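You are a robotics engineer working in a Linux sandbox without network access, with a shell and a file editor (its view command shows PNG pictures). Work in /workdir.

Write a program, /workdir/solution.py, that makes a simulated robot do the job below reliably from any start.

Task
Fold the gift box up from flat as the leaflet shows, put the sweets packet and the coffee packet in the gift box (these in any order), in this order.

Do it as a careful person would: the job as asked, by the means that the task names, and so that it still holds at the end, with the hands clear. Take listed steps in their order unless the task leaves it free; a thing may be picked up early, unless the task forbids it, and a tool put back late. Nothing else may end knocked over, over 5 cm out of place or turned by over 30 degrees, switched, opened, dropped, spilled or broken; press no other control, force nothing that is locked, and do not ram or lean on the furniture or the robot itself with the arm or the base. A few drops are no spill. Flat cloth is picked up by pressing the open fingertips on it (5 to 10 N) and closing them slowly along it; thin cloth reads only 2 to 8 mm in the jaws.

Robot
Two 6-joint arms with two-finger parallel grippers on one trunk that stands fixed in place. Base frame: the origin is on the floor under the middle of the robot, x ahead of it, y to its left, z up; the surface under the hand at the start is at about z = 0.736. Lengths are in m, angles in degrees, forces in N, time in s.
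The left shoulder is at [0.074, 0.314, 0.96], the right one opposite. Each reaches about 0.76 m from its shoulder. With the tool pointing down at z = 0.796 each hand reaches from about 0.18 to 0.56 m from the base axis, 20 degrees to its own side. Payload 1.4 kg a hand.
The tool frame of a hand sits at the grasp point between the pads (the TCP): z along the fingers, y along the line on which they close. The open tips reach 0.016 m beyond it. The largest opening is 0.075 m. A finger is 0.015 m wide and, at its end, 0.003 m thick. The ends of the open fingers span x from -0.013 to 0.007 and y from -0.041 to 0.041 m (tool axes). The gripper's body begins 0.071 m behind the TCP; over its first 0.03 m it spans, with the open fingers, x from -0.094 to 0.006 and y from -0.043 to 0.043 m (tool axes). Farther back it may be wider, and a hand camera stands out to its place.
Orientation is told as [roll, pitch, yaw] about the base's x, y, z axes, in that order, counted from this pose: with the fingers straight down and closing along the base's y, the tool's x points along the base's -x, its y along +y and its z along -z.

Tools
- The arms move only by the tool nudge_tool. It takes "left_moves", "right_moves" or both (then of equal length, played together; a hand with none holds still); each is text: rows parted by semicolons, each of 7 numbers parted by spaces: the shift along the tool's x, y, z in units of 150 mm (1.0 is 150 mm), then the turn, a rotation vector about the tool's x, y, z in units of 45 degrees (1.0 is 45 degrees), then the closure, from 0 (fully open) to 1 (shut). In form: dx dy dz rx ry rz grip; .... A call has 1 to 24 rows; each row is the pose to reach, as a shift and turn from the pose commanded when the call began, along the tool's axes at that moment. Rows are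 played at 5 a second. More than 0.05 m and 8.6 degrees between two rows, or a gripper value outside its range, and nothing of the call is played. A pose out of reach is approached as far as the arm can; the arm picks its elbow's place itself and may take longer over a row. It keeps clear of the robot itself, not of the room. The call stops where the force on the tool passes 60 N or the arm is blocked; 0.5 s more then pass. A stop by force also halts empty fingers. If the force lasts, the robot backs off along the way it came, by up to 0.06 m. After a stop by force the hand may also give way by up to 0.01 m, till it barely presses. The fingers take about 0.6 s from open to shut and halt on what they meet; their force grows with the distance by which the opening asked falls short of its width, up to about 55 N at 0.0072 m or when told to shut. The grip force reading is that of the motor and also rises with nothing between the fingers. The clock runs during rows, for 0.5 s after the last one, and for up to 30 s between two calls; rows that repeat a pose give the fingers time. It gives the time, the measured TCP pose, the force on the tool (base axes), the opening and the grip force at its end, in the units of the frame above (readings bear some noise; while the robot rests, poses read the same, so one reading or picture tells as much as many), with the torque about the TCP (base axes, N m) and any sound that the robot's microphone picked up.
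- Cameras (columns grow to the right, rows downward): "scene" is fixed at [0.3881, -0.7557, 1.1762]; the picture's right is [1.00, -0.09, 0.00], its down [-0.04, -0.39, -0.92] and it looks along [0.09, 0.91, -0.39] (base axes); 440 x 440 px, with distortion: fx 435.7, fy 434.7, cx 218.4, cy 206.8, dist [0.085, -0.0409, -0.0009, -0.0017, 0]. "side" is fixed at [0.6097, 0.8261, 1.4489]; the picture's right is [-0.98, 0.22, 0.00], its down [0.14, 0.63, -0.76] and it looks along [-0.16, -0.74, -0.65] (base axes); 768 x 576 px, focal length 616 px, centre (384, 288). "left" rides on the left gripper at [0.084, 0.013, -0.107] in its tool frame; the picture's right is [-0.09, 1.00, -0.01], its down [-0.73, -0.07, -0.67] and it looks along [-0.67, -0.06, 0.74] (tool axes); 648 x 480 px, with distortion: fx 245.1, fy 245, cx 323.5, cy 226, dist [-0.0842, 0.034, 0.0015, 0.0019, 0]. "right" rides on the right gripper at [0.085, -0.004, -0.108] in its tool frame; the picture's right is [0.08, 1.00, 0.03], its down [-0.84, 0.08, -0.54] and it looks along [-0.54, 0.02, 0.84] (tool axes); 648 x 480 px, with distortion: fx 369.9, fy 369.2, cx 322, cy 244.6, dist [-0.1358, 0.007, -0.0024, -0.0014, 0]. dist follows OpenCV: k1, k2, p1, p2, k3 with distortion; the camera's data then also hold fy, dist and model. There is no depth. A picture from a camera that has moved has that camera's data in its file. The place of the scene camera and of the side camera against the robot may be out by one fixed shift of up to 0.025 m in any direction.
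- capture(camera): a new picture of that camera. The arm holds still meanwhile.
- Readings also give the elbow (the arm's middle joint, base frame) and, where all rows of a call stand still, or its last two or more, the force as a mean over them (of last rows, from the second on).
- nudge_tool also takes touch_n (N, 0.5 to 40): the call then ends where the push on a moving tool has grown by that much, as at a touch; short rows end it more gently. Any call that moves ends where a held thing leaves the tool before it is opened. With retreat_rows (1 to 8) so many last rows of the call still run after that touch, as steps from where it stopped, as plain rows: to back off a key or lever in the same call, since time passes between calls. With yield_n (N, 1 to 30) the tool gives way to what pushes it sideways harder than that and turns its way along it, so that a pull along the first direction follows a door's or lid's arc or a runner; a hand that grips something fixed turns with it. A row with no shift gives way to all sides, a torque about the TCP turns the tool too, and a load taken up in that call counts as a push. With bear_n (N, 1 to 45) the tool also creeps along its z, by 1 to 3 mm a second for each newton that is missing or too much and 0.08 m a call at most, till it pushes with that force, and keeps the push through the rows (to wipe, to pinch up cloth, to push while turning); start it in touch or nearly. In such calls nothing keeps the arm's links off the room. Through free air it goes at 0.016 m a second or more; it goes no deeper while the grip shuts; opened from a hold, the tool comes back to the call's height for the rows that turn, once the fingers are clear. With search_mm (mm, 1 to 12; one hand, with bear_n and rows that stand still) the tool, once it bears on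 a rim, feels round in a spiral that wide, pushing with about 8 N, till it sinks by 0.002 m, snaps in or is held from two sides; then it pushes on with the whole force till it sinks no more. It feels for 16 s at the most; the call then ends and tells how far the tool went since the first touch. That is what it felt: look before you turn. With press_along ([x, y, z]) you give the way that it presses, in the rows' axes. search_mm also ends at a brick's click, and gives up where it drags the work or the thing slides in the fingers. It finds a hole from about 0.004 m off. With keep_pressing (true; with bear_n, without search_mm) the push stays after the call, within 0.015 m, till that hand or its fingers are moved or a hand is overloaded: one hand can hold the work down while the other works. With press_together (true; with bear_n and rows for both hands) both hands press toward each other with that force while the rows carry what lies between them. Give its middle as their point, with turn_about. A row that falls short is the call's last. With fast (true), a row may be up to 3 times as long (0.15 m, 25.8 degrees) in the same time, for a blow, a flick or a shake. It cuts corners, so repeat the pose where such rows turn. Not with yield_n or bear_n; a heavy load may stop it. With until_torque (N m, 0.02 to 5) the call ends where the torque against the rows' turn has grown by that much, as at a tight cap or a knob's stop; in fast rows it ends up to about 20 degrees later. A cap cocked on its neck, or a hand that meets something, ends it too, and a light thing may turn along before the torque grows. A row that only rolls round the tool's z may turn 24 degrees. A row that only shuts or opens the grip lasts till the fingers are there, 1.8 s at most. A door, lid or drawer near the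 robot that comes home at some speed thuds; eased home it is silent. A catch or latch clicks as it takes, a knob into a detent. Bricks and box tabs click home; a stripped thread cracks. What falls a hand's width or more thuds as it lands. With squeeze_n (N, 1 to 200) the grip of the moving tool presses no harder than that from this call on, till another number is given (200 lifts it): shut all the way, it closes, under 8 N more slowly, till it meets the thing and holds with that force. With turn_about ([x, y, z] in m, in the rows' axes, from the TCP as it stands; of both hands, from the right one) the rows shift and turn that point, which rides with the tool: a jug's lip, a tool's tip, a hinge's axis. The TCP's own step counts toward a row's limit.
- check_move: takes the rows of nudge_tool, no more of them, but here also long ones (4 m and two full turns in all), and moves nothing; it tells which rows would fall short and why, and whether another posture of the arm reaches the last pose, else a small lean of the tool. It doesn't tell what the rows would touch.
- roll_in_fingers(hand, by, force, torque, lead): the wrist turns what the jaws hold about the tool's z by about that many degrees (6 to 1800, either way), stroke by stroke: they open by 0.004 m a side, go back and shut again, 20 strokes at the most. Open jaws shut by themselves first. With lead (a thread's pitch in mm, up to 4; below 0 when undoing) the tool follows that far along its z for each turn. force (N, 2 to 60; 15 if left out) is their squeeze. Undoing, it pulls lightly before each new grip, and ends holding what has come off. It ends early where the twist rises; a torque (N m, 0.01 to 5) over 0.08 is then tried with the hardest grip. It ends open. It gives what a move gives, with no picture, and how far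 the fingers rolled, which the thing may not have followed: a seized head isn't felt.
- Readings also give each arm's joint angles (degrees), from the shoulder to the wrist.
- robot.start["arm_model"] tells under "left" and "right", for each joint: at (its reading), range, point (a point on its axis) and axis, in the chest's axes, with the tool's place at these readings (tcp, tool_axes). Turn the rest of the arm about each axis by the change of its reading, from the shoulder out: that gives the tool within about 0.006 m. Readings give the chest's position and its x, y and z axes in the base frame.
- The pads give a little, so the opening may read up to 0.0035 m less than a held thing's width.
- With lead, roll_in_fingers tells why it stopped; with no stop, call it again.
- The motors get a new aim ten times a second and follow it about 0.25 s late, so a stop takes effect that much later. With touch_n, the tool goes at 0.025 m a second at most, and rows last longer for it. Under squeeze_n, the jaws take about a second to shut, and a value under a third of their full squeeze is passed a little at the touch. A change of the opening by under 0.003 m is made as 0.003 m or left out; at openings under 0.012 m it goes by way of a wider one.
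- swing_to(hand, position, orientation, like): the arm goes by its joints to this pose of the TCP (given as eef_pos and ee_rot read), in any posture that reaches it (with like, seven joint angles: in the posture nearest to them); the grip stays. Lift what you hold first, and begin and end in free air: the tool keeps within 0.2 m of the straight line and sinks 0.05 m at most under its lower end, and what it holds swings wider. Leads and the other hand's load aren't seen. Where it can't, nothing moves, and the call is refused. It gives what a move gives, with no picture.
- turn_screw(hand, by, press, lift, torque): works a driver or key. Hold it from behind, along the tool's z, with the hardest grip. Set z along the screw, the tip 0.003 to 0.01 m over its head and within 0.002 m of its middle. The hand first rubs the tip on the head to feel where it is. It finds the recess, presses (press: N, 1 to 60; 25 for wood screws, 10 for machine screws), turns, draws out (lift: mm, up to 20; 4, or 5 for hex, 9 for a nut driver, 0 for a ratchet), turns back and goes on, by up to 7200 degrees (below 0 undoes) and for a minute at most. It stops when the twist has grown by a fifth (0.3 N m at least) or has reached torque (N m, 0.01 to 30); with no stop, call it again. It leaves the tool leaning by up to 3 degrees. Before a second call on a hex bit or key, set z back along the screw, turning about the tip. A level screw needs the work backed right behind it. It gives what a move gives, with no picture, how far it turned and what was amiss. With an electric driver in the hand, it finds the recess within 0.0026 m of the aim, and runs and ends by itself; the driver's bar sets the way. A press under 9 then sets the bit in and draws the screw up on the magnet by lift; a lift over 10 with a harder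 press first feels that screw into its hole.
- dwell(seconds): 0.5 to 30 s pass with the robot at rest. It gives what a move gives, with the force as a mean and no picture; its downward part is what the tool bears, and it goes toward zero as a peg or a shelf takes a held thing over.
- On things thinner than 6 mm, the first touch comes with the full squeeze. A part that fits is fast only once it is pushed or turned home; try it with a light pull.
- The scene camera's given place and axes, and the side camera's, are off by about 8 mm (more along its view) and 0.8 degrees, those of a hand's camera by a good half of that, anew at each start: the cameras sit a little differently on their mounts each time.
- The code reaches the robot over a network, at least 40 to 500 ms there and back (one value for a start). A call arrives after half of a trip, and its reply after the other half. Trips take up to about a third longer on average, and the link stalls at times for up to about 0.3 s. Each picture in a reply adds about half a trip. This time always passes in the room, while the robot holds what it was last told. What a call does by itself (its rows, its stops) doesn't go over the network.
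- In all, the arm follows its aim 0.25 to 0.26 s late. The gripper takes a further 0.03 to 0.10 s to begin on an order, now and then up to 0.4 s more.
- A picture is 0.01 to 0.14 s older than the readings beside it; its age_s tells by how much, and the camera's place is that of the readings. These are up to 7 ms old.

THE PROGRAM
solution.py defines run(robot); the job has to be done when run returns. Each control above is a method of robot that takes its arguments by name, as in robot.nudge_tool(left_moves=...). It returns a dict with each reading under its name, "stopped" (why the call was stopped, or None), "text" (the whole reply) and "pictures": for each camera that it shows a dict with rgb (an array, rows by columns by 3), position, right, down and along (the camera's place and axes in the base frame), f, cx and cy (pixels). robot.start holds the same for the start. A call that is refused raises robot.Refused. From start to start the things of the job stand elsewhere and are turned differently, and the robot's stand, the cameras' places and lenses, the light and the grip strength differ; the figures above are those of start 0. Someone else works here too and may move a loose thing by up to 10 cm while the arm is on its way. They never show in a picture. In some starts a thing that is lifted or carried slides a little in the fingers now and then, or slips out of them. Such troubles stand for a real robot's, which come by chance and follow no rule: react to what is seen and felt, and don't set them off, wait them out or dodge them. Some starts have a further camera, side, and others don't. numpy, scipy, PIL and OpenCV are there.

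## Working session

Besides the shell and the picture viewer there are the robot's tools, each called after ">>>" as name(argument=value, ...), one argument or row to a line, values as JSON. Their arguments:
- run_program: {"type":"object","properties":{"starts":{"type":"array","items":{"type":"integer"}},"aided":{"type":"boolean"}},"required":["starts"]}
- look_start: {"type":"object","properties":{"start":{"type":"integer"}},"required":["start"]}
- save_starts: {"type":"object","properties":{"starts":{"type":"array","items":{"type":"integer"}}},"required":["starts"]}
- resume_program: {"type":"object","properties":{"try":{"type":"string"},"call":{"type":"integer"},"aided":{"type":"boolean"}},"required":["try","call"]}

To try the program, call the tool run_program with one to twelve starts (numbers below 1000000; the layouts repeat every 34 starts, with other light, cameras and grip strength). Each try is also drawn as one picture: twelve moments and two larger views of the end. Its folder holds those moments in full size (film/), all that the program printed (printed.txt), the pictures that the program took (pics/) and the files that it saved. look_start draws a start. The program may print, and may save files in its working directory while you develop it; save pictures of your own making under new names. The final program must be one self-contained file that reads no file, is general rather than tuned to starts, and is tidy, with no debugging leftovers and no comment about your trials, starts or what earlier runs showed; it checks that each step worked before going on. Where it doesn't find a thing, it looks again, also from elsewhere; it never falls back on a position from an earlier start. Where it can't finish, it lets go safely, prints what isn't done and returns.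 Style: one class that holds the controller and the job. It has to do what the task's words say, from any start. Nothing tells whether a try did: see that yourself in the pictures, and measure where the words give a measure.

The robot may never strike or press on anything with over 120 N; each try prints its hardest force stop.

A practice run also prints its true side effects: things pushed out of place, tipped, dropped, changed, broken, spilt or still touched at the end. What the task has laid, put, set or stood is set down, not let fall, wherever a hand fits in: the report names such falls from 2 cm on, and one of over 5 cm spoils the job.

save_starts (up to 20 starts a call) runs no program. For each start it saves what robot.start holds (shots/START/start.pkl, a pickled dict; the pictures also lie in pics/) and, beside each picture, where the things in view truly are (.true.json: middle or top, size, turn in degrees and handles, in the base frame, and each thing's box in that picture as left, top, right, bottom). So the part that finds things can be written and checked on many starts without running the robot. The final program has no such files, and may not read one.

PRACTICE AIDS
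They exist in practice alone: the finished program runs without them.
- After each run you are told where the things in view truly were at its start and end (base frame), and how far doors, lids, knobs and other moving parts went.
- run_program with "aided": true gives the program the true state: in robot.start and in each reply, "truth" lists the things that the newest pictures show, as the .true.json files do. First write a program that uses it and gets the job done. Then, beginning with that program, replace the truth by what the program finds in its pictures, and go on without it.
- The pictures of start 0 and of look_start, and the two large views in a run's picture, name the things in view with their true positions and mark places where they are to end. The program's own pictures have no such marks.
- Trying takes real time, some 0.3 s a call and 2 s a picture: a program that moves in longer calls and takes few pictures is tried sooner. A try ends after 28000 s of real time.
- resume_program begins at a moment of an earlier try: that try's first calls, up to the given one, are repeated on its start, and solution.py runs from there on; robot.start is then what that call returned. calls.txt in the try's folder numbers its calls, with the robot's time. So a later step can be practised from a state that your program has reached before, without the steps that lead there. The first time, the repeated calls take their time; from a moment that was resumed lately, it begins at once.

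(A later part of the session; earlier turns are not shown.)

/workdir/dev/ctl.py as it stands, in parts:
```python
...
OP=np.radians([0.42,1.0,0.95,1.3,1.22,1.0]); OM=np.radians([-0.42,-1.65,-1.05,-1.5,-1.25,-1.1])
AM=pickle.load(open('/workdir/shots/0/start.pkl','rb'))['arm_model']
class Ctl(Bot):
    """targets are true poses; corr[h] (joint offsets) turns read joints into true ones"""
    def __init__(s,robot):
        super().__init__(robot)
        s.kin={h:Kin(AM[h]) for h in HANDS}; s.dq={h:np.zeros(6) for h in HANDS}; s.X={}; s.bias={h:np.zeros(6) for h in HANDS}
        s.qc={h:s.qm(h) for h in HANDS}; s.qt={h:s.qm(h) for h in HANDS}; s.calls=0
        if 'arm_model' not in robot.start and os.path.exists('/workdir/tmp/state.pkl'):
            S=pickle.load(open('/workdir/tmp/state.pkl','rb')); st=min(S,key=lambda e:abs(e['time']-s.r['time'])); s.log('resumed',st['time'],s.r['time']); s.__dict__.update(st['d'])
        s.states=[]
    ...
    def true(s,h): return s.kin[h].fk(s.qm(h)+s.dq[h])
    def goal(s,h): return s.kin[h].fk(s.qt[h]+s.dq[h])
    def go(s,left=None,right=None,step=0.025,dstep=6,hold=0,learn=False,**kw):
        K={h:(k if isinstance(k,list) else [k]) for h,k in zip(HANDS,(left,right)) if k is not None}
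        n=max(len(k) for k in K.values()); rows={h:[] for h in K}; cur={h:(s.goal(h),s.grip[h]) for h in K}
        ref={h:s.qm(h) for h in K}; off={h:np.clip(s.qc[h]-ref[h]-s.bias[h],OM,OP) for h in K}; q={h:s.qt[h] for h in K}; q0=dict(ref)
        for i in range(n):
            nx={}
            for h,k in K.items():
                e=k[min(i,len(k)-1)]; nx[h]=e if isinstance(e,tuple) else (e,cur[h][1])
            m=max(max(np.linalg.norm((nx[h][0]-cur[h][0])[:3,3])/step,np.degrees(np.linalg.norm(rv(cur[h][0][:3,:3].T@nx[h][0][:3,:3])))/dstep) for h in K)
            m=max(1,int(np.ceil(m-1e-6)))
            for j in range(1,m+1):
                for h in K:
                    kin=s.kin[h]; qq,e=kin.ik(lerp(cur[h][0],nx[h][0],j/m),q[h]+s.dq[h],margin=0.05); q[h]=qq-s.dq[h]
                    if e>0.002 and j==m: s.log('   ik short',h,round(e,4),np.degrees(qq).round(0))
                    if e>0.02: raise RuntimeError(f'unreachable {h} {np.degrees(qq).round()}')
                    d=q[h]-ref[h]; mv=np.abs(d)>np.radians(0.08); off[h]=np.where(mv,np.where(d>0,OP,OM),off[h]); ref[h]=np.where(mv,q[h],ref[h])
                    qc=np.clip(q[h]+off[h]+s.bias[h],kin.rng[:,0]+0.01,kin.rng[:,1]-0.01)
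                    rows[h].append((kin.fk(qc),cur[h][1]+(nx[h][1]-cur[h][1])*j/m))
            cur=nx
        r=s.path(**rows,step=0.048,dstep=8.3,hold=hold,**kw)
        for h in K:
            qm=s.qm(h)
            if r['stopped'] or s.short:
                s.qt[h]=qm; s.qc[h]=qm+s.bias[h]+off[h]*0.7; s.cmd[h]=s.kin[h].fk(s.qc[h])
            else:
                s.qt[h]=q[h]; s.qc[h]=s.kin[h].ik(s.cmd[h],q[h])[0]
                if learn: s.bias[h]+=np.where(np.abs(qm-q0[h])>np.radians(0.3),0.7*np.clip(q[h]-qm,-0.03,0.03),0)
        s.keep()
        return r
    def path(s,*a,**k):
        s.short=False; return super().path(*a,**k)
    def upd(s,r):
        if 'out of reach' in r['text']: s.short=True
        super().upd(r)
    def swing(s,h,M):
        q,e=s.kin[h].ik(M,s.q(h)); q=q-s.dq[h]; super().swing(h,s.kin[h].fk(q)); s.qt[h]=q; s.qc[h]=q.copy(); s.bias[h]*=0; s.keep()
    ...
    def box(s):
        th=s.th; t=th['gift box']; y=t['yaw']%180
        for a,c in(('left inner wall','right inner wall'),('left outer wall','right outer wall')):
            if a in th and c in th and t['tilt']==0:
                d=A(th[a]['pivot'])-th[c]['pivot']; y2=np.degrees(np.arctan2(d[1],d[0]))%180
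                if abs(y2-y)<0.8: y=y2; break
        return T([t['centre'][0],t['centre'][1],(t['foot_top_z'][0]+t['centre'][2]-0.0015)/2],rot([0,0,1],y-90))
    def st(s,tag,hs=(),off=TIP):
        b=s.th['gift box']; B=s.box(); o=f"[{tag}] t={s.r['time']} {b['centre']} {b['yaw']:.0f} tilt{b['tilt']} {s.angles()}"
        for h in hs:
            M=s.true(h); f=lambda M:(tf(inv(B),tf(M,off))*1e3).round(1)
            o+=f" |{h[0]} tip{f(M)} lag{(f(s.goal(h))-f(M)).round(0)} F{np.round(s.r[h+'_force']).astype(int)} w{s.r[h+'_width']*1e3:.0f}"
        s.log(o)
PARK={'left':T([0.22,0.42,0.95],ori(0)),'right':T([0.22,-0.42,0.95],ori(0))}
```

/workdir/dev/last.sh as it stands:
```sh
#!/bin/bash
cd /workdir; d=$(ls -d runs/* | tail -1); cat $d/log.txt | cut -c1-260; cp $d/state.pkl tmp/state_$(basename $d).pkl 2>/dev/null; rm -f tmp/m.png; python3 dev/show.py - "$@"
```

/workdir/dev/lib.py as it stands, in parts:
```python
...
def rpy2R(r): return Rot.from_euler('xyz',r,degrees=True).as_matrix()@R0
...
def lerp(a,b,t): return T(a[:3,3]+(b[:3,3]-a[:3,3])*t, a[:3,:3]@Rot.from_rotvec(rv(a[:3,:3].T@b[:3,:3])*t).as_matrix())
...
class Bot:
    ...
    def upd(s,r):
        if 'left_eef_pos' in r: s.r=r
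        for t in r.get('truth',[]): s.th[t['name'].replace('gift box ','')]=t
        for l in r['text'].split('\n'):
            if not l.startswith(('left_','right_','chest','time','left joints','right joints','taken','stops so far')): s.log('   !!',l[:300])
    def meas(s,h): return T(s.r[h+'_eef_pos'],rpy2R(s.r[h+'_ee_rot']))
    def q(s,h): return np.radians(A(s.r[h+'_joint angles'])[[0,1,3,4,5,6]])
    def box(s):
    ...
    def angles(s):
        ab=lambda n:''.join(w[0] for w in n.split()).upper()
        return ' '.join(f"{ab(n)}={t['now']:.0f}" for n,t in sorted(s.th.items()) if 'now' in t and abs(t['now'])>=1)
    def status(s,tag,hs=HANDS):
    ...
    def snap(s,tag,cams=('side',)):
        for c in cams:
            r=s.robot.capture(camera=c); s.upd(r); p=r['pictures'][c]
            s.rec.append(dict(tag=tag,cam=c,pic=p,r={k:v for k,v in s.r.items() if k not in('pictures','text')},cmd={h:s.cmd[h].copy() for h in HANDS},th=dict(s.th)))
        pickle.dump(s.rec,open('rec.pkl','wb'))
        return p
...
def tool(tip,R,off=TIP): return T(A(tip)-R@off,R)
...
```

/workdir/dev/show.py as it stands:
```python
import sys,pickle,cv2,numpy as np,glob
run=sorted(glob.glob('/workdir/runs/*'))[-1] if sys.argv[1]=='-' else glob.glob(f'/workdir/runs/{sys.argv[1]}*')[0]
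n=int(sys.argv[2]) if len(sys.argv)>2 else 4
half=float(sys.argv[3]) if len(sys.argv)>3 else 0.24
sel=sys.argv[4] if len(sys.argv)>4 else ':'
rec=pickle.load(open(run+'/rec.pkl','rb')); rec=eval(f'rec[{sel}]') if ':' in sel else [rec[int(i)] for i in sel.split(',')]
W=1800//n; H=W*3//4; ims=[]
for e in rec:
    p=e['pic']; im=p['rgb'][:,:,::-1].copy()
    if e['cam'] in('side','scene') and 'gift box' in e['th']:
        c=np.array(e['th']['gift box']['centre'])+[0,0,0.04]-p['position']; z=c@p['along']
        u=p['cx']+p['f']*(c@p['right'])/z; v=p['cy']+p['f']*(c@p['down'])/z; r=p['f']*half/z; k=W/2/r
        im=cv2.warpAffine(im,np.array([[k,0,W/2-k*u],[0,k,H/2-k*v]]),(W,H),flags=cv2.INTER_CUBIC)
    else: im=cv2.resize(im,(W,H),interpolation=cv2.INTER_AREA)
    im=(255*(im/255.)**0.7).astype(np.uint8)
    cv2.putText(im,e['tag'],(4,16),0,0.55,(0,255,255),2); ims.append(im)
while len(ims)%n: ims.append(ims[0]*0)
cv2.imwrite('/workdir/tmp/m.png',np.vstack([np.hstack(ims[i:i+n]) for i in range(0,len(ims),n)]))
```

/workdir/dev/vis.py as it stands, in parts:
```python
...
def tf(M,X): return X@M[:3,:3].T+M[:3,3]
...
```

>>> resume_program(
  try="runs/015_start24",
  call=38,
  aided=true,
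)

```text
start 24: the program ran to its end; ended at 158 s after 17 calls; force stops 0; side effects: giftbox back is still touched; giftbox front is still touched; picture: runs/016_start24/film.png
truly, at the start (base frame, m): gift box middle [0.415, -0.119, 0.746], turned -1.0 degrees; sweets packet middle [0.52, 0.222, 0.76], turned 110.0 degrees; gift box inside top [0.415, -0.115, 0.747], turned -1.0 degrees; coffee packet middle [0.377, -0.386, 0.762], turned -15.0 degrees; gift box left front ear middle [0.278, -0.21, 0.746], turned to 0.0 degrees (shut 90.0, open 0.0); gift box front wall middle [0.413, -0.215, 0.746], turned to 0.0 degrees (shut 90.0, open 0.0); gift box left outer wall middle [0.278, -0.116, 0.746], turned to 0.0 degrees (shut 90.0, open 0.0); gift box left wall top middle [0.245, -0.115, 0.746], turned to 0.0 degrees (shut 90.0, open 0.0); gift box left inner wall middle [0.214, -0.114, 0.746], turned to 0.0 degrees (shut 90.0, open 0.0); gift box left back ear middle [0.283, -0.022, 0.746], turned to 0.0 degrees (shut 90.0, open 0.0); gift box right front ear middle [0.548, -0.217, 0.746], turned to 0.0 degrees (shut 90.0, open 0.0); gift box back wall middle [0.418, -0.024, 0.746], turned to 0.0 degrees (shut 90.0, open 0.0); gift box right outer wall middle [0.553, -0.123, 0.746], turned to 0.0 degrees (shut 90.0, open 0.0); gift box right wall top middle [0.585, -0.123, 0.746], turned to 0.0 degrees (shut 90.0, open 0.0); gift box right back ear middle [0.552, -0.028, 0.746], turned to 0.0 degrees (shut 90.0, open 0.0); gift box right inner wall middle [0.617, -0.124, 0.746], turned to 0.0 degrees (shut 90.0, open 0.0)
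truly, at the end (base frame, m): gift box middle [0.418, -0.118, 0.746], turned -1.0 degrees; sweets packet middle [0.52, 0.222, 0.76], turned 110.0 degrees; gift box inside top [0.418, -0.114, 0.747], turned -1.0 degrees; coffee packet middle [0.377, -0.386, 0.762], turned -15.0 degrees; gift box back wall middle [0.42, -0.022, 0.746], turned to 0.2 degrees (shut 90.0, open 0.0); gift box front wall middle [0.416, -0.186, 0.775], turned to 87.0 degrees (shut 90.0, open 0.0); gift box left front ear middle [0.282, -0.183, 0.774], turned to 0.0 degrees (shut 90.0, open 0.0); gift box right back ear middle [0.555, -0.027, 0.746], turned to 0.0 degrees (shut 90.0, open 0.0); gift box left back ear middle [0.285, -0.021, 0.746], turned to 0.0 degrees (shut 90.0, open 0.0); gift box right front ear middle [0.551, -0.189, 0.774], turned to 0.0 degrees (shut 90.0, open 0.0); gift box left outer wall middle [0.28, -0.115, 0.746], turned to 0.6 degrees (shut 90.0, open 0.0); gift box right outer wall middle [0.555, -0.121, 0.746], turned to 0.6 degrees (shut 90.0, open 0.0); gift box left wall top middle [0.248, -0.114, 0.746], turned to -0.0 degrees (shut 90.0, open 0.0); gift box right wall top middle [0.588, -0.122, 0.747], turned to -0.0 degrees (shut 90.0, open 0.0); gift box left inner wall middle [0.216, -0.114, 0.747], turned to -0.0 degrees (shut 90.0, open 0.0); gift box right inner wall middle [0.62, -0.122, 0.747], turned to -0.0 degrees (shut 90.0, open 0.0)
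truly, parts that move: gift box left front ear turns from 90 (shut) to 0 (open) degrees: 0 at the start, 0 to 0 on the way, 0 at the end; gift box front wall turns from 90 (shut) to 0 (open) degrees: 0 at the start, 0 to 111.4 on the way, 87 at the end; gift box left outer wall turns from 90 (shut) to 0 (open) degrees: 0 at the start, 0 to 0.6 on the way, 0.6 at the end; gift box left wall top turns from 90 (shut) to 0 (open) degrees: 0 at the start, 0 to 0 on the way, -0 at the end; gift box left inner wall turns from 90 (shut) to 0 (open) degrees: 0 at the start, 0 to 0 on the way, -0 at the end; gift box left back ear turns from 90 (shut) to 0 (open) degrees: 0 at the start, 0 to 0 on the way, 0 at the end; gift box right front ear turns from 90 (shut) to 0 (open) degrees: 0 at the start, 0 to 0 on the way, 0 at the end; gift box back wall turns from 90 (shut) to 0 (open) degrees: 0 at the start, 0 to 6.2 on the way, 0.2 at the end
```

```bash
cd /workdir; dev/last.sh 5 0.2
```

```text
[free] t=77.1 [0.418, -0.118, 0.746] -1 tilt0 FW=59 |r tip[-127.3    0.9   24.4] lag[-8. -1.  6.] F[-7  1  1] w0
[5s] t=82.9 [0.418, -0.118, 0.746] -1 tilt0 FW=59
   !! right hand out of reach, approached as far as the arm can: row 18 (row 18: the arm would meet the other arm; short by 0.005 m and 3.0 degrees)
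[a150] t=87.4 [0.418, -0.118, 0.75] -1 tilt4 BW=4 FW=111 |r tip[-50.8   7.3  36. ] lag[0. 0. 0.] F[-8 -8  1] w0
   !! right hand out of reach, approached as far as the arm can: row 1 (row 1: the arm would meet the other arm; short by 0.006 m and 2.0 degrees)
[rel] t=88.8 [0.418, -0.118, 0.75] -1 tilt4 BW=4 FW=111 |r tip[-50.8   7.3  36. ] lag[0. 0. 0.] F[-7 -8  1] w0
   !! right hand out of reach, approached as far as the arm can: row 18 (row 18: the arm would meet the other arm; short by 0.005 m and 3.0 degrees)
[a170] t=93.3 [0.418, -0.117, 0.753] -1 tilt6 BW=6 FW=109 |r tip[-52.2   1.4  35.9] lag[0. 0. 0.] F[ -8 -10   1] w0
   !! right hand out of reach, approached as far as the arm can: row 1 (row 1: the arm would meet the other arm; short by 0.006 m and 2.0 degrees)
[rel] t=95.7 [0.418, -0.117, 0.753] -1 tilt6 BW=6 FW=109 |r tip[-52.7   1.1  36.1] lag[0. 0. 0.] F[-3 -7  1] w0
   !! right hand out of reach, approached as far as the arm can: row 21 (row 21: the arm would meet the other arm; short by 0.005 m and 2.0 degrees)
   !! right hand out of reach, approached as far as the arm can: row 1 (row 1: the arm would meet the other arm; short by 0.006 m and 3.0 degrees)
[a190] t=101.8 [0.418, -0.118, 0.753] -1 tilt6 BW=6 FW=110 |r tip[-49.3  -2.4  37.6] lag[0. 0. 0.] F[-6 -9  2] w0
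[20s] t=123.0 [0.418, -0.117, 0.753] -1 tilt6 BW=6 FW=110
   !! right hand out of reach, approached as far as the arm can: row 1 (row 1: the arm would meet the other arm; short by 0.008 m and 3.0 degrees)
[rel] t=126.7 [0.418, -0.118, 0.746] -1 tilt0 FW=87 |r tip[-82.3   7.7  24.6] lag[0. 0. 0.] F[ 6  2 -3] w0
[30s] t=157.4 [0.418, -0.118, 0.746] -1 tilt0 FW=87
```

```bash
cd /workdir; tail -18 runs/016_start24/calls.txt | tr '\n' ';'; cp runs/016_start24/state.pkl tmp/state.pkl
cat > solution.py <<'EOF'
import sys; sys.path.insert(0,'/workdir/dev')
from ctl import *
def run(robot):
    b=Ctl(robot); B=b.box(); B[2,3]=0.7445; RB=B[:3,:3]
    P=lambda x,y,z:(B@A([x,y,z,1]))[:3]
    r=['right']; y=0.0
    Rr=lambda a:RB@rot([0,1,0],a)@ori(-90)
    out=tool(P(-0.14,y,0.03),Rr(-20))
    b.go(right=out,step=0.008); b.st('free',r); b.upd(robot.dwell(seconds=5)); b.st('5s')
    for k in range(3):
        b.go(right=[tool(P(-0.10,y,0.04),Rr(-15)),tool(P(-0.035,y,0.038),Rr(0))],step=0.008); b.st('in',r)
        b.upd(robot.dwell(seconds=30 if k==2 else 1)); b.st('held')
        b.go(right=[tool(P(-0.10,y,0.04),Rr(-15)),out],step=0.004); b.st('rel',r)
    r=robot.check_move(left_moves='0 0 -0.5 0 0 0 0; 0 0 -1 0 0 0 0; 0 0 -1 0 0 0 0',right_moves='0 0.5 -0.5 0 0 0 0; 0 1.5 -1 0 0 0 0; 0 3 -1 0 0 0 0'); b.log(r)
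EOF
```

```text
38 75.2 s nudge_tool;39 77.1 s nudge_tool;40 82.9 s dwell;41 87.4 s nudge_tool;42 87.7 s capture;43 88.8 s nudge_tool;44 93.3 s nudge_tool;45 93.5 s capture;46 94.7 s nudge_tool;47 95.7 s nudge_tool;48 100.8 s nudge_tool;49 101.8 s nudge_tool;50 102.1 s capture;51 123.0 s dwell;52 124.1 s nudge_tool;53 126.7 s nudge_tool;54 157.4 s dwell;55 157.7 s capture;
```

>>> resume_program(
  try="runs/016_start24",
  call=53,
  aided=true,
)

```text
start 24: the program ran to its end; ended at 204 s after 15 calls; force stops 0; side effects: giftbox back is still touched; picture: runs/017_start24/film.png
truly, at the start (base frame, m): gift box middle [0.415, -0.119, 0.746], turned -1.0 degrees; sweets packet middle [0.52, 0.222, 0.76], turned 110.0 degrees; gift box inside top [0.415, -0.115, 0.747], turned -1.0 degrees; coffee packet middle [0.377, -0.386, 0.762], turned -15.0 degrees; gift box left front ear middle [0.278, -0.21, 0.746], turned to 0.0 degrees (shut 90.0, open 0.0); gift box front wall middle [0.413, -0.215, 0.746], turned to 0.0 degrees (shut 90.0, open 0.0); gift box left outer wall middle [0.278, -0.116, 0.746], turned to 0.0 degrees (shut 90.0, open 0.0); gift box left wall top middle [0.245, -0.115, 0.746], turned to 0.0 degrees (shut 90.0, open 0.0); gift box left inner wall middle [0.214, -0.114, 0.746], turned to 0.0 degrees (shut 90.0, open 0.0); gift box left back ear middle [0.283, -0.022, 0.746], turned to 0.0 degrees (shut 90.0, open 0.0); gift box right front ear middle [0.548, -0.217, 0.746], turned to 0.0 degrees (shut 90.0, open 0.0); gift box back wall middle [0.418, -0.024, 0.746], turned to 0.0 degrees (shut 90.0, open 0.0); gift box right outer wall middle [0.553, -0.123, 0.746], turned to 0.0 degrees (shut 90.0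, open 0.0); gift box right wall top middle [0.585, -0.123, 0.746], turned to 0.0 degrees (shut 90.0, open 0.0); gift box right back ear middle [0.552, -0.028, 0.746], turned to 0.0 degrees (shut 90.0, open 0.0); gift box right inner wall middle [0.617, -0.124, 0.746], turned to 0.0 degrees (shut 90.0, open 0.0)
truly, at the end (base frame, m): gift box middle [0.418, -0.118, 0.746], turned -1.0 degrees; sweets packet middle [0.52, 0.222, 0.76], turned 110.0 degrees; gift box inside top [0.418, -0.114, 0.747], turned -1.0 degrees; coffee packet middle [0.377, -0.386, 0.762], turned -15.0 degrees; gift box back wall middle [0.42, -0.023, 0.746], turned to 0.0 degrees (shut 90.0, open 0.0); gift box front wall middle [0.417, -0.197, 0.772], turned to 64.4 degrees (shut 90.0, open 0.0); gift box right back ear middle [0.555, -0.027, 0.746], turned to 0.0 degrees (shut 90.0, open 0.0); gift box left back ear middle [0.286, -0.021, 0.746], turned to 0.0 degrees (shut 90.0, open 0.0); gift box left front ear middle [0.282, -0.194, 0.771], turned to 0.0 degrees (shut 90.0, open 0.0); gift box right front ear middle [0.551, -0.2, 0.771], turned to 0.0 degrees (shut 90.0, open 0.0); gift box right outer wall middle [0.556, -0.121, 0.746], turned to 0.6 degrees (shut 90.0, open 0.0); gift box left outer wall middle [0.281, -0.115, 0.746], turned to 0.5 degrees (shut 90.0, open 0.0); gift box right wall top middle [0.588, -0.122, 0.746], turned to -0.0 degrees (shut 90.0, open 0.0); gift box left wall top middle [0.248, -0.115, 0.746], turned to -0.0 degrees (shut 90.0, open 0.0); gift box right inner wall middle [0.62, -0.123, 0.747], turned to -0.0 degrees (shut 90.0, open 0.0); gift box left inner wall middle [0.217, -0.114, 0.747], turned to -0.0 degrees (shut 90.0, open 0.0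)
truly, parts that move: gift box left front ear turns from 90 (shut) to 0 (open) degrees: 0 at the start, 0 to 0 on the way, 0 at the end; gift box front wall turns from 90 (shut) to 0 (open) degrees: 0 at the start, 0 to 110.7 on the way, 64.4 at the end; gift box left outer wall turns from 90 (shut) to 0 (open) degrees: 0 at the start, 0 to 0.6 on the way, 0.5 at the end; gift box left wall top turns from 90 (shut) to 0 (open) degrees: 0 at the start, 0 to 0 on the way, -0 at the end; gift box left inner wall turns from 90 (shut) to 0 (open) degrees: 0 at the start, 0 to 0 on the way, -0 at the end; gift box left back ear turns from 90 (shut) to 0 (open) degrees: 0 at the start, 0 to 0 on the way, 0 at the end; gift box right front ear turns from 90 (shut) to 0 (open) degrees: 0 at the start, 0 to 0 on the way, 0 at the end; gift box back wall turns from 90 (shut) to 0 (open) degrees: 0 at the start, 0 to 6.2 on the way, 0 at the end
```

```bash
cd /workdir; cat $(ls -d runs/* | tail -1)/log.txt | cut -c1-900
```

```text
[free] t=129.5 [0.418, -0.118, 0.746] -1 tilt0 FW=64 |r tip[-136.7   -2.2   40. ] lag[ -3.   2. -10.] F[-8  2  0] w0
[5s] t=135.2 [0.418, -0.118, 0.746] -1 tilt0 FW=64
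[in] t=139.1 [0.418, -0.118, 0.748] -1 tilt2 BW=2 FW=108 |r tip[-47.1   2.2  51.9] lag[ 12.  -2. -15.] F[-8 -6  0] w0
[held] t=140.8 [0.418, -0.118, 0.748] -1 tilt2 BW=2 FW=108
[rel] t=148.2 [0.418, -0.118, 0.746] -1 tilt0 FW=64 |r tip[-135.8   -2.2   39.7] lag[-4.  2. -9.] F[-7  2  1] w0
[in] t=152.1 [0.418, -0.118, 0.748] -1 tilt2 BW=2 FW=109 |r tip[-46.4   1.3  52. ] lag[ 11.  -1. -15.] F[-8 -6  0] w0
[held] t=153.8 [0.418, -0.118, 0.748] -1 tilt2 BW=2 FW=109
[rel] t=161.3 [0.418, -0.118, 0.746] -1 tilt0 FW=64 |r tip[-135.9    0.    39.6] lag[-4. -0. -9.] F[-8  2  1] w0
[in] t=165.1 [0.418, -0.118, 0.749] -1 tilt3 BW=3 FW=107 |r tip[-48.1   3.6  51.4] lag[ 13.  -3. -15.] F[-7 -7  1] w0
[held] t=195.9 [0.418, -0.118, 0.749] -1 tilt3 BW=3 FW=107
[rel] t=203.3 [0.418, -0.118, 0.746] -1 tilt0 FW=64 |r tip[-136.5   -1.3   39.8] lag[-4.  2. -9.] F[-7  2  2] w0
{'stopped': None, 'text': 'right hand would fall short: row 3 (row 3: joint 4 at its end (1 is at the shoulder); short by 0.18 m and 0.0 degrees; no clear posture reaches the last pose from here; it does with the tool turned by [30.0, 0.0, 0.0] degrees about the base axes)', 'right hand would fall short': 'row 3 (row 3: joint 4 at its end (1 is at the shoulder); short by 0.18 m and 0.0 degrees; no clear posture reaches the last pose from here; it does with the tool turned by [30.0, 0.0, 0.0] degrees about the base axes)', 'truth': [{'name': 'gift box', 'centre': [0.418, -0.118, 0.746], 'size': [0.216, 0.133, 0.003], 'yaw': -1.0, 'tilt': 0, 'foot_top_z': [0.744, 0.747]}, {'name': 'sweets packet', 'centre': [0.52, 0.222, 0.76], 'size': [0.099, 0.052, 0.032], 'yaw': 110.0, 'tilt': 0, 'foot_top_z': [0.744, 0.776]}, {'name': 'gift box inside', 'top': [0.418, -0.114, 0.747], 'size': [0.172, 0.
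```

```bash
cd /workdir
cat > tmp/kfit.py <<'EOF'
import sys,glob; sys.path.insert(0,'/workdir/dev')
from ctl import *
kin={h:Kin(AM[h]) for h in HANDS}
print(np.degrees(kin['left'].rng).round(), kin['left'].pt.round(3), kin['left'].ax.round(2),np.degrees(kin['left'].at))
D=[];TQ=[]
for f in sorted(glob.glob('runs/*/rec.pkl')):
    for e in pickle.load(open(f,'rb')):
        r=e['r']
        for h in HANDS:
            q=np.radians(A(r[h+'_joint angles'])[[0,1,3,4,5,6]]); k=kin[h]
            qm=k.ik(T(r[h+'_eef_pos'],rpy2R(r[h+'_ee_rot'])),q)[0]; qc=k.ik(e['cmd'][h],qm)[0]
            _,J,_=k.fk(qm,True); t=J.T@np.r_[r[h+'_force'],r[h+'_wrist_torque']]
            D.append(qc-qm);TQ.append(t)
D=A(D);TQ=A(TQ);print(len(D))
import matplotlib; matplotlib.use('Agg'); import matplotlib.pyplot as plt
f,ax=plt.subplots(2,3,figsize=(13,7))
for i in range(6):
    a=ax.flat[i]; a.plot(np.degrees(D[:,i]),-TQ[:,i],'.'); a.grid(); print(i,np.polyfit(D[:,i],-TQ[:,i],1))
plt.savefig('tmp/m.png',dpi=80)
EOF
python3 tmp/kfit.py
```

```text
[[-148.  173.]
 [ -88.  118.]
 [   2.  175.]
 [ -88.   88.]
 [   2.  178.]
 [-118.  118.]] [[0.06  0.3   0.919]
 [0.074 0.314 0.96 ]
 [0.092 0.331 1.223]
 [0.275 0.505 1.22 ]
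 [0.303 0.532 1.146]
 [0.274 0.505 1.111]] [[ 0.    0.   -1.  ]
 [-0.69  0.72  0.  ]
 [-0.69  0.72  0.  ]
 [-0.69  0.72  0.  ]
 [ 0.72  0.69 -0.  ]
 [ 0.02 -0.01  1.  ]] [-43.67   5.34  99.04  75.9   91.23 -42.84]
310Traceback (most recent call last):
  File "/workdir/tmp/kfit.py", line 15, in <module>
    import matplotlib; matplotlib.use('Agg'); import matplotlib.pyplot as plt
    ^^^^^^^^^^^^^^^^^
ModuleNotFoundError: No module named 'matplotlib'
```

```bash
cd /workdir; python3 - <<'EOF'
s=open('tmp/kfit.py').read().split('import matplotlib')[0].replace("print(np.degrees(kin","#")
exec(s)
for i in range(6):
    d=np.degrees(D[:,i]); t=-TQ[:,i]; o=np.argsort(d)
    print(i,np.polyfit(D[:,i],t,1).round(2),'res',np.std(t-np.polyval(np.polyfit(d,t,1),d)).round(2),[(round(float(np.median(d[c])),1),round(float(np.median(t[c])),2)) for c in [o[:3],o[3:12],o[12:50],o[50:150],o[150:260],o[260:-12],o[-12:-3],o[-3:]]])
EOF
```

```text
310
0 [3.55 0.02] res 0.64 [(-8.3, 0.48), (-8.3, 0.15), (-0.6, -0.5), (-0.3, -0.19), (0.0, -0.01), (0.9, 0.48), (4.9, -0.11), (5.6, -0.25)]
1 [4.29 0.95] res 2.05 [(-5.3, 0.23), (-2.2, -0.42), (-1.3, 0.22), (-0.8, 0.28), (2.1, 1.11), (4.4, 4.87), (33.1, 0.65), (33.1, 0.64)]
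2 [25.36  0.3 ] res 1.37 [(-10.1, -0.51), (-4.4, -2.37), (-1.3, -1.86), (-0.4, -0.12), (0.8, 1.4), (1.1, 1.37), (1.9, 2.18), (5.1, 0.32)]
3 [-0.62 -0.22] res 1.15 [(-49.0, 1.05), (-49.0, 0.66), (-4.8, -1.14), (-1.7, -0.42), (0.4, 0.24), (1.7, -0.37), (3.8, -0.06), (8.1, 0.05)]
4 [0.9  0.04] res 0.3 [(-19.2, -0.12), (-19.2, -0.14), (-1.5, -0.01), (-0.7, -0.01), (0.4, 0.08), (1.5, 0.21), (3.0, 0.37), (6.5, -0.14)]
5 [ 0.09 -0.05] res 0.2 [(-91.2, -0.07), (-91.2, -0.17), (-2.5, -0.18), (-0.9, -0.02), (-0.6, -0.02), (1.1, 0.08), (1.6, 0.24), (3.8, 0.38)]
```

```bash
cd /workdir; python3 - <<'EOF'
s=open('tmp/kfit.py').read().split('import matplotlib')[0].replace("print(np.degrees(kin","#").replace("sorted(glob.glob('runs/*/rec.pkl'))","[f for f in sorted(glob.glob('runs/*/rec.pkl')) if f>='runs/008' and '016' not in f and '013' not in f]")
exec(s)
for i in range(6):
    d=np.degrees(D[:,i]); t=-TQ[:,i]; o=np.argsort(d); o=o[::max(1,len(o)//22)].tolist()+o[-4:].tolist()
    print(i,np.polyfit(D[:,i],t,1).round(2),' '.join(f'{d[j]:.1f}:{t[j]:.2f}' for j in o))
EOF
```

```text
96
0 [45.91  0.08] -2.4:-2.05 -1.1:-0.53 -0.6:-0.34 -0.5:-0.26 -0.5:-0.01 -0.4:-0.23 -0.3:-0.15 -0.3:-0.12 -0.3:-0.12 -0.3:0.25 -0.2:-0.06 -0.2:-0.25 -0.1:0.07 -0.1:0.19 -0.1:0.12 -0.1:0.20 -0.0:-0.01 -0.0:0.02 0.1:-0.14 0.1:-0.30 0.4:-0.38 0.5:0.09 0.8:-0.04 1.8:0.59 1.8:0.59 2.0:1.31 2.3:1.14 3.6:3.42
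1 [44.47  0.46] -2.7:0.71 -1.3:-1.72 -1.1:-1.08 -1.0:0.22 -0.9:0.31 -0.5:0.27 -0.5:0.54 -0.1:0.20 -0.1:-0.26 0.6:3.35 0.7:0.67 1.2:-0.11 1.3:1.10 1.5:-0.39 1.8:-1.77 2.2:1.83 3.6:-0.20 3.8:-0.81 4.0:4.14 4.1:4.40 4.1:5.54 4.1:5.78 4.2:4.48 4.3:4.86 4.3:4.86 4.3:5.73 5.1:6.05 5.7:6.94
2 [47.02  0.14] -3.7:-3.34 -1.7:-3.19 -1.3:-2.20 -1.1:-1.43 -0.9:-2.24 -0.7:0.25 -0.4:-0.48 -0.0:-0.05 0.0:0.17 0.0:0.34 0.4:1.26 0.5:0.99 0.5:0.38 0.6:0.56 0.6:0.54 0.7:1.28 0.7:1.28 0.7:1.67 0.9:0.15 0.9:1.26 1.0:1.56 1.2:0.79 1.6:2.20 1.9:0.19 1.9:0.19 1.9:2.51 5.1:2.22 6.0:0.32
3 [ 5.64 -0.24] -7.2:-2.02 -5.0:-0.61 -4.8:-0.39 -3.0:-2.36 -2.5:-0.85 -2.5:-0.97 -2.3:-0.80 -2.0:-0.75 -1.6:0.54 -1.2:-1.56 -1.1:0.77 -1.0:0.92 -0.6:1.30 -0.6:0.85 -0.6:1.13 -0.1:0.01 -0.1:0.28 0.2:-0.13 0.8:-0.68 1.1:-1.29 1.2:-1.25 1.7:1.45 2.2:0.03 2.6:0.15 2.6:0.15 2.9:-2.43 3.1:1.09 3.8:-1.19
4 [3.56 0.02] -6.7:-0.50 -2.3:-0.04 -1.8:0.06 -1.5:-0.32 -1.1:-0.02 -1.0:-0.11 -1.0:-0.11 -1.0:-0.45 -0.9:-0.09 -0.9:0.01 -0.9:-0.61 -0.7:0.13 -0.3:0.17 -0.2:-0.10 -0.1:0.10 -0.0:0.31 0.4:0.46 0.7:0.37 0.9:-0.11 1.3:0.44 2.0:0.61 2.1:0.56 2.2:-0.09 3.6:0.37 3.6:0.37 5.5:-0.14 6.5:0.01 8.6:-0.14
5 [ 7.91 -0.01] -2.6:-0.51 -2.0:-0.28 -1.6:-0.27 -1.1:-0.35 -1.0:-0.18 -0.9:-0.13 -0.9:-0.02 -0.9:-0.30 -0.8:0.02 -0.8:0.25 -0.8:-0.34 -0.7:0.02 -0.7:-0.03 -0.7:-0.30 -0.6:-0.29 -0.6:-0.28 -0.6:-0.30 -0.1:0.04 -0.0:-0.01 0.5:0.05 0.8:0.06 0.9:0.15 1.5:0.24 2.7:0.41 2.7:0.41 3.3:0.34 3.8:0.38 4.9:0.58
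```

```bash
cd /workdir; cat > dev/lab.py <<'EOF'
from ctl import *
import copy
KJ=A([80,80,80,20,10,10.])
Z3=np.zeros(3)
def pad(sg,w=0.075): return A([-0.003,sg*w/2,0.016])
class Key:
    def __init__(s,M,g=None,F=None,at=None): s.M=M; s.g=g; s.F=Z3 if F is None else A(F,float); s.at=TIP if at is None else at
class Lab(Ctl):
    KEEP=('cmd','grip','dq','X','bias','qc','qt','th','key','qf','names','step','z0','B')
    def __init__(s,robot):
        s.key={}; s.qf={h:np.zeros(6) for h in HANDS}; s.names={}; s.step=0; s.fresh=set(); s.z0=None
        super().__init__(robot)
        if 'arm_model' not in robot.start:
            s.states=[e for e in pickle.load(open('/workdir/tmp/state.pkl','rb')) if e['time']<=s.r['time']+0.05]
        if s.z0 is None: s.z0=Ctl.box(s)[2,3]
        s.look()
    def keep(s,mark=None):
        s.states.append(dict(time=s.r['time'],mark=mark,d=copy.deepcopy({k:getattr(s,k,None) for k in s.KEEP}))); pickle.dump(s.states,open('state.pkl','wb'))
    def upd(s,r):
        super().upd(r)
        if 'truth' in r: s.fresh={t['name'].replace('gift box ','') for t in r['truth']}
    def box(s):
        t=s.th['gift box']; y=t['yaw']%180
        for a,c in(('left outer wall','right outer wall'),):
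            if a in s.fresh and c in s.fresh:
                d=A(s.th[a]['pivot'])-s.th[c]['pivot']; y2=np.degrees(np.arctan2(d[1],d[0]))%180
                if abs(y2-y)<0.8: y=y2
        return T([t['centre'][0],t['centre'][1],s.z0],rot([0,0,1],y-90))
    def look(s): s.B=s.box()
    def code(s,n):
        if n not in s.names:
            p=tf(inv(s.box()),A(s.th[n]['pivot'])); x='NF'[int(p[0]>0)]; y='RL'[int(p[1]>0)]
            s.names[n]=y+x.lower() if 'ear' in n else y+'o' if 'outer' in n else y+'t' if 'top' in n else y+'i' if 'inner' in n else x
        return s.names[n]
    def ang(s): return {s.code(n):t['now'] for n,t in s.th.items() if 'now' in t}
    def angles(s):
        a={s.code(n):f"{t['now']:.0f}"+('' if n in s.fresh else '?') for n,t in s.th.items() if 'now' in t}; g=lambda *k:','.join(a.get(i,'-') for i in k)
        return f"W[{g('N','F')}] L[{g('Ln','Lf')}|{g('Lo','Lt','Li')}] R[{g('Rn','Rf')}|{g('Ro','Rt','Ri')}]"
    def K(s,p,R,g=None,F=None,at=TIP):
        """tip point `at` to p (mm, box frame), R and force F in the box frame"""
        RB=s.B[:3,:3]; return Key(tool(tf(s.B,A(p,float)/1e3),RB@R,at),g,None if F is None else RB@A(F,float),at)
    def mv(s,left=None,right=None,step=0.025,dstep=6,fstep=4,hold=0,learn=False,**kw):
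        K={h:(k if isinstance(k,list) else [k]) for h,k in zip(HANDS,(left,right)) if k is not None}
        n=max(len(k) for k in K.values()); rows={h:[] for h in K}
        cur={h:Key(s.goal(h),s.grip[h],*((s.key[h].F,s.key[h].at) if h in s.key else ())) for h in K}
        q0={h:s.qm(h) for h in K}; ref={h:q0[h]+s.qf[h] for h in K}; off={h:np.clip(s.qc[h]-ref[h]-s.bias[h],OM,OP) for h in K}; q={h:s.qt[h] for h in K}
        for i in range(n):
            nx={h:copy.copy(k[min(i,len(k)-1)]) for h,k in K.items()}
            for h in K:
                if nx[h].g is None: nx[h].g=cur[h].g
            m=max(max(np.linalg.norm((nx[h].M-cur[h].M)[:3,3])/step,np.degrees(np.linalg.norm(rv(cur[h].M[:3,:3].T@nx[h].M[:3,:3])))/dstep,np.linalg.norm(nx[h].F-cur[h].F)/fstep) for h in K)
            m=max(1,int(np.ceil(m-1e-6)))
            for j in range(1,m+1):
                for h in K:
                    t=j/m; kin=s.kin[h]; qq,e=kin.ik(lerp(cur[h].M,nx[h].M,t),q[h]+s.dq[h],margin=0.05); q[h]=qq-s.dq[h]
                    if e>0.002 and j==m: s.log('   ik short',h,round(e,4),np.degrees(qq).round(0))
                    if e>0.02: raise RuntimeError(f'unreachable {h} {np.degrees(qq).round()}')
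                    M,J,_=kin.fk(q[h],True); W=lambda k:np.r_[k.F,np.cross(M[:3,:3]@k.at,k.F)]
                    s.qf[h]=J.T@(W(cur[h])*(1-t)+W(nx[h])*t)/KJ; a=q[h]+s.qf[h]
                    d=a-ref[h]; mv=np.abs(d)>np.radians(0.08); off[h]=np.where(mv,np.where(d>0,OP,OM),off[h]); ref[h]=np.where(mv,a,ref[h])
                    qc=np.clip(a+off[h]+s.bias[h],kin.rng[:,0]+0.01,kin.rng[:,1]-0.01)
                    rows[h].append((kin.fk(qc),cur[h].g+(nx[h].g-cur[h].g)*t))
            cur=nx
        r=s.path(**rows,step=0.048,dstep=8.3,hold=hold,**kw)
        for h in K:
            qm=s.qm(h); s.key[h]=cur[h]
            if r['stopped'] or s.short:
                s.qt[h]=qm; s.qc[h]=qm+s.bias[h]+off[h]*0.7; s.cmd[h]=s.kin[h].fk(s.qc[h]); s.key.pop(h); s.qf[h]*=0
            else:
                s.qt[h]=q[h]; s.qc[h]=s.kin[h].ik(s.cmd[h],q[h])[0]
                if learn: s.bias[h]+=np.where(np.abs(qm-q0[h])>np.radians(0.3),0.7*np.clip(q[h]-qm,-0.03,0.03),0)
        s.keep()
        if s.short: raise RuntimeError('short')
        return r
    def same(s,h,**k):
        o=copy.copy(s.key[h]); o.__dict__.update(k); return o
    def rise(s,h,dz=0.06,g=None): return Key(T([0,0,dz],np.eye(3))@s.goal(h),g)
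    def st(s,tag,*hs):
        b=s.th['gift box']; B=s.box(); o=f"[{tag}] {s.r['time']:.0f}s ({b['centre'][0]},{b['centre'][1]},{b['yaw']%180:.0f}"+(f" tilt{b['tilt']}" if b['tilt'] else '')+f") {s.angles()}"
        I=lambda v:np.round(v).astype(int).tolist()
        for h in hs:
            M=s.true(h); at=s.key[h].at if h in s.key else TIP; f=lambda M:tf(inv(B),tf(M,at))*1e3
            o+=f" |{h[0]} {I(f(M))} lag{I(f(s.goal(h))-f(M))} F{I(s.r[h+'_force'])} w{s.r[h+'_width']*1e3:.0f}".replace(', ',',')
        s.log(o)
    def dq_log(s,h): s.log('   dq',np.degrees(s.qm(h)-s.qt[h]).round(1),'qf',np.degrees(s.qf[h]).round(1))
    def calib(s,h,**k): super().calib(h,**k)
    def run(s,steps,last=None):
        while s.step<len(steps):
            f=steps[s.step]; s.log('==',s.step,f.__name__); s.look(); f(s); s.step+=1; s.keep(s.step)
            if last is not None and s.step>last: break
EOF
cat > dev/res.py <<'EOF'
import sys,pickle,glob,shutil
sys.path.insert(0,'/workdir/dev'); import lab
run=sorted(glob.glob('/workdir/runs/*'))[-1] if sys.argv[1]=='-' else glob.glob(f'/workdir/runs/{sys.argv[1]}*')[0]
S=pickle.load(open(run+'/state.pkl','rb')); i=[k for k,e in enumerate(S) if e.get('mark')==int(sys.argv[2])][-1]
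t=S[i]['time']; pickle.dump([e for e in S[:i] if e['time']<t-0.05]+[S[i]],open('/workdir/tmp/state.pkl','wb'))
c=[l.split() for l in open(run+'/calls.txt')]; c=[l for l in c if float(l[1])<=t+0.06 and l[3]!='capture'][-1]
print(run.replace('/workdir/',''),'call',c[0],c[1],t)
EOF
cat > solution.py <<'EOF'
import sys; sys.path.insert(0,'/workdir/dev')
from lab import *
Ry=lambda a:rot([0,1,0],a); Rx=lambda a:rot([1,0,0],a)
def drag(b):
    b.swing('left',PARK['left']); R=ori(0)
    b.mv(right=b.K((30,0,110),R),learn=True); b.calib('right')
    b.mv(right=b.K((0,0,15),R),learn=True); b.mv(right=b.K((0,0,3),R,F=(0,0,-8)),step=0.006); b.st('press','right'); b.dq_log('right')
    b.B[:2,3]=0.39,0; b.mv(right=b.K((0,0,3),R,F=(0,3,-8)),step=0.01); b.st('dragged','right'); b.mv(right=[b.K((0,0,3),R),b.K((0,0,80),R)]); b.snap('drag',['side'])
def crack(b,sx):
    b.look(); R=ori(90); f=pad(-sx); y=-20
    b.mv(right=b.K((sx*131,y,30),R,0,at=f),learn=True); b.calib('right')
    b.mv(right=b.K((sx*129,y,10),R,at=f),step=0.01,learn=True)
    b.mv(right=b.K((sx*91.5,y,1.5),R,F=(0,0,-22)),step=0.006); b.st('down','right'); b.dq_log('right')
    b.mv(right=b.same('right',g=0.2),hold=5,squeeze_n=10); w=b.r['right_width']; b.st('sq','right')
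    b.mv(right=[b.K((sx*(126-w*1e3),y,3),Ry(-sx*a)@R,F=(0,0,-20),at=pad(sx,w)) for a in range(2,20,2)],hold=10); b.st('roll','right')
    b.mv(right=b.same('right',g=0),hold=2); b.mv(right=b.rise('right',0.04)); b.st('rel')
def cracks(b):
    crack(b,-1); crack(b,1); b.snap('cracked',['side'])
def pin(b,h,x,y,R=ori(0)):
    b.mv(**{h:[b.K((x,y,100),R,0),b.K((x,y,15),R)]},learn=True); b.mv(**{h:b.K((x,y,3),R,F=(0,0,-15))},step=0.006); b.st('pin',h); b.dq_log(h)
def sweep(b,sx):
    b.look(); R=ori(90,25); f=pad(-sx); y=-30; a0=b.ang()['NF'[sx>0]]; d=58.5*np.sin(np.radians(a0))
    b.mv(right=[b.K((sx*135,y,60),R,0,at=f),b.K((sx*133,y,10),R,at=f)],learn=True)
    ks=[b.K((sx*128,y,1),R,at=f)]+[b.K((sx*(66.5+58.5*np.cos(t)),y,58.5*np.sin(t)-d),R,F=(-sx*3,0,0),at=f) for t in np.radians(np.linspace(a0,55,7))]
    b.mv(right=ks,step=0.005); b.st('55','right')
    b.mv(right=b.K((sx*53,y,42),R,F=(-sx*5,0,0),at=f),step=0.005,hold=20); b.st('110','right'); b.snap('wall',['scene'])
    b.mv(right=[b.K((sx*105,y,42),R,at=f),b.K((sx*105,y,90),R,at=f)],step=0.012); b.st('rel')
def walls(b):
    b.mv(right=b.K((90,-40,70),ori(90,25))); b.mv(left=b.K((0,120,110),ori(0)),learn=True); b.calib('left'); b.snap('',['side']); b.rec.pop()
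    pin(b,'left',-10,85); sweep(b,1); sweep(b,-1); b.snap('walls',['side'])
def run(robot):
    Lab(robot).run([drag,cracks,walls])
EOF
```

```text
(no output)
```

>>> run_program(
  starts=[4],
  aided=true,
)

```text
start 4: the program crashed; ended at 56 s after 33 calls; force stops 0; side effects: giftbox is still touched; picture: runs/018_start4/film.png
truly, at the start (base frame, m): gift box middle [0.407, -0.094, 0.732], turned -87.0 degrees; sweets packet middle [0.253, 0.223, 0.745], turned -95.0 degrees; gift box inside top [0.411, -0.094, 0.734], turned -87.0 degrees; coffee packet middle [0.424, -0.394, 0.749], turned 28.0 degrees; gift box left front ear middle [0.306, 0.036, 0.732], turned to 0.0 degrees (shut 90.0, open 0.0); gift box left outer wall middle [0.4, 0.044, 0.732], turned to 0.0 degrees (shut 90.0, open 0.0); gift box left wall top middle [0.398, 0.076, 0.732], turned to 0.0 degrees (shut 90.0, open 0.0); gift box left inner wall middle [0.397, 0.108, 0.732], turned to 0.0 degrees (shut 90.0, open 0.0); gift box front wall middle [0.311, -0.099, 0.732], turned to 0.0 degrees (shut 90.0, open 0.0); gift box right front ear middle [0.319, -0.233, 0.732], turned to 0.0 degrees (shut 90.0, open 0.0); gift box right wall top middle [0.415, -0.263, 0.732], turned to 0.0 degrees (shut 90.0, open 0.0); gift box left back ear middle [0.494, 0.045, 0.732], turned to 0.0 degrees (shut 90.0, open 0.0); gift box right outer wall middle [0.414, -0.231, 0.732], turned to 0.0 degrees (shut 90.0, open 0.0); gift box right inner wall middle [0.417, -0.295, 0.732], turned to 0.0 degrees (shut 90.0, open 0.0); gift box back wall middle [0.502, -0.089, 0.732], turned to 0.0 degrees (shut 90.0, open 0.0); gift box right back ear middle [0.508, -0.224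, 0.732], turned to 0.0 degrees (shut 90.0, open 0.0)
truly, at the end (base frame, m): gift box middle [0.375, -0.013, 0.732], turned -88.0 degrees; sweets packet middle [0.253, 0.223, 0.745], turned -95.0 degrees; gift box inside top [0.379, -0.013, 0.734], turned -88.0 degrees; coffee packet middle [0.424, -0.394, 0.749], turned 28.0 degrees; gift box left outer wall middle [0.371, 0.124, 0.732], turned to 0.0 degrees (shut 90.0, open 0.0); gift box left wall top middle [0.37, 0.157, 0.732], turned to 0.0 degrees (shut 90.0, open 0.0); gift box back wall middle [0.471, -0.01, 0.732], turned to 0.0 degrees (shut 90.0, open 0.0); gift box left front ear middle [0.277, 0.119, 0.735], turned to 0.0 degrees (shut 90.0, open 0.0); gift box right outer wall middle [0.379, -0.151, 0.732], turned to 0.0 degrees (shut 90.0, open 0.0); gift box right back ear middle [0.473, -0.145, 0.732], turned to 0.0 degrees (shut 90.0, open 0.0); gift box left inner wall middle [0.369, 0.188, 0.732], turned to 0.0 degrees (shut 90.0, open 0.0); gift box left back ear middle [0.465, 0.124, 0.732], turned to 0.0 degrees (shut 90.0, open 0.0); gift box front wall middle [0.28, -0.016, 0.735], turned to 5.6 degrees (shut 90.0, open 0.0); gift box right wall top middle [0.38, -0.183, 0.732], turned to 0.0 degrees (shut 90.0, open 0.0); gift box right inner wall middle [0.381, -0.215, 0.732], turned to 0.0 degrees (shut 90.0, open 0.0); gift box right front ear middle [0.285, -0.151, 0.735], turned to 0.0 degrees (shut 90.0, open 0.0)
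truly, parts that move: gift box left front ear turns from 90 (shut) to 0 (open) degrees: 0 at the start, 0 to 0 on the way, 0 at the end; gift box left outer wall turns from 90 (shut) to 0 (open) degrees: 0 at the start, 0 to 0 on the way, 0 at the end; gift box left wall top turns from 90 (shut) to 0 (open) degrees: 0 at the start, 0 to 0 on the way, 0 at the end; gift box left inner wall turns from 90 (shut) to 0 (open) degrees: 0 at the start, 0 to 0 on the way, 0 at the end; gift box front wall turns from 90 (shut) to 0 (open) degrees: 0 at the start, 0 to 21.2 on the way, 5.6 at the end; gift box right front ear turns from 90 (shut) to 0 (open) degrees: 0 at the start, 0 to 0 on the way, 0 at the end; gift box right wall top turns from 90 (shut) to 0 (open) degrees: 0 at the start, 0 to 0 on the way, 0 at the end; gift box left back ear turns from 90 (shut) to 0 (open) degrees: 0 at the start, 0 to 0 on the way, 0 at the end
Traceback (most recent call last):
  File "solution.py", line 32, in run
    Lab(robot).run([drag,cracks,walls])
    ~~~~~~~~~~~~~~^^^^^^^^^^^^^^^^^^^^^
  File "/workdir/dev/lab.py", line 89, in run
    f=steps[s.step]; s.log('==',s.step,f.__name__); s.look(); f(s); s.step+=1; s.keep(s.step)
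                                                              ~^^^
  File "solution.py", line 30, in walls
    pin(b,'left',-10,85); sweep(b,1); sweep(b,-1); b.snap('walls',['side'])
                          ~~~~~^^^^^
  File "solution.py", line 25, in sweep
    b.mv(right=ks,step=0.005); b.st('55','right')
    ~~~~^^^^^^^^^^^^^^^^^^^^^
  File "/workdir/dev/lab.py", line 73, in mv
    if s.short: raise RuntimeError('short')
                ^^^^^^^^^^^^^^^^^^^^^^^^^^^
RuntimeError: short
```

```bash
cd /workdir; dev/last.sh 5 0.22
```

```text
== 0 drag
tips right [-2.9 -3.5  9. ]
cal right res 0.21 n 176 dq [-0.6  0.8 -1.2  1.1  0.  -0.8] chg [ 2.1 -4.3 -0.8]
[press] 7s (0.407,-0.094,93) W[0,0] L[0,0|0,-0,-0] R[0,0|0,-0,-0] |r [0,-3,2] lag[0,3,1] F[1,0,10] w75
   dq [-0.2  0.   0.2 -0.2  0.4 -0.4] qf [ 0.   2.2  1.  -0.8  0.8 -0. ]
[dragged] 10s (0.392,-0.001,93) W[0,0] L[0,0|0,0,0] R[0,0|0,0,0] |r [-1,7,3] lag[-1,-6,0] F[-4,-7,9] w75
== 1 cracks
cal right res 0.18 n 114 dq [-1.4  1.1 -0.6  1.1 -0.2 -1.9] chg [ 0.8 -7.4 -3.7]
[down] 19s (0.391,-0.001,93) W[0,0] L[0,0|0,0,0] R[0,0|0,-0,0] |r [-95,-21,-2] lag[5,1,4] F[-1,0,24] w75
   dq [ 0.3  0.4  0.5 -0.3 -0.2  0.4] qf [ 0.   5.5  2.7 -1.5 -3.3  0.1]
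[sq] 21s (0.391,0.0,93) W[0,0] L[0,0|0,0,0] R[0,0|0,0,0] |r [-91,-24,-2] lag[1,3,3] F[-5,-2,13] w68
[roll] 25s (0.391,-0.001,93) W[21,0] L[0,0|0,0,0] R[0,0|0,0,0] |r [-58,-23,-2] lag[1,3,5] F[-5,-3,17] w65
[rel] 28s (0.391,-0.001,93) W[6,0] L[0,0|0,0,0] R[0,0|0,0,0]
cal right res 0.19 n 81 dq [ -0.5   9.5 -14.7   9.   -0.3  -1.1] chg [ -9.3   3.5 -12.2]
[down] 34s (0.39,-0.001,93) W[6,0] L[0,0|0,-0,0] R[0,0|0,0,0] |r [82,-22,-17] lag[11,2,19] F[2,2,21] w75
   dq [-0.   2.4 -0.5  0.7 -1.5 -0.1] qf [ 0.   7.8  3.8 -0.4 -4.3  0.3]
[sq] 35s (0.39,-0.001,93) W[6,-0] L[0,0|0,0,0] R[0,0|0,-0,-0] |r [80,-22,-16] lag[12,2,17] F[7,8,15] w61
[roll] 40s (0.39,-0.001,93) W[6,-0] L[0,0|0,0,0] R[0,0|0,-0,-0] |r [65,-7,-13] lag[1,-14,16] F[5,5,12] w59
[rel] 43s (0.375,-0.013,92) W[6,0] L[0,0|0,0,0] R[0,0|-0,0,0]
== 2 walls
tips left [ 6.  -5.4  4.4]
cal left res 0.18 n 141 dq [-1.1  1.9 -3.1  3.7  0.7  0.7] chg [3.2 7.8 1.3]
[pin] 52s (0.375,-0.013,92) W[6,0] L[0,0|0,0,0] R[0,0|0,0,0] |l [-10,92,0] lag[0,-7,3] F[-1,0,17] w75
   dq [-0.5  0.6 -0.2  0.7  0.6 -0.4] qf [ 0.   3.9  1.9 -1.   2.2 -0.1]
   !! right hand out of reach, approached as far as the arm can: row 10 (row 10: the arm would meet the other arm; short by 0.004 m and 0.0 degrees)
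```

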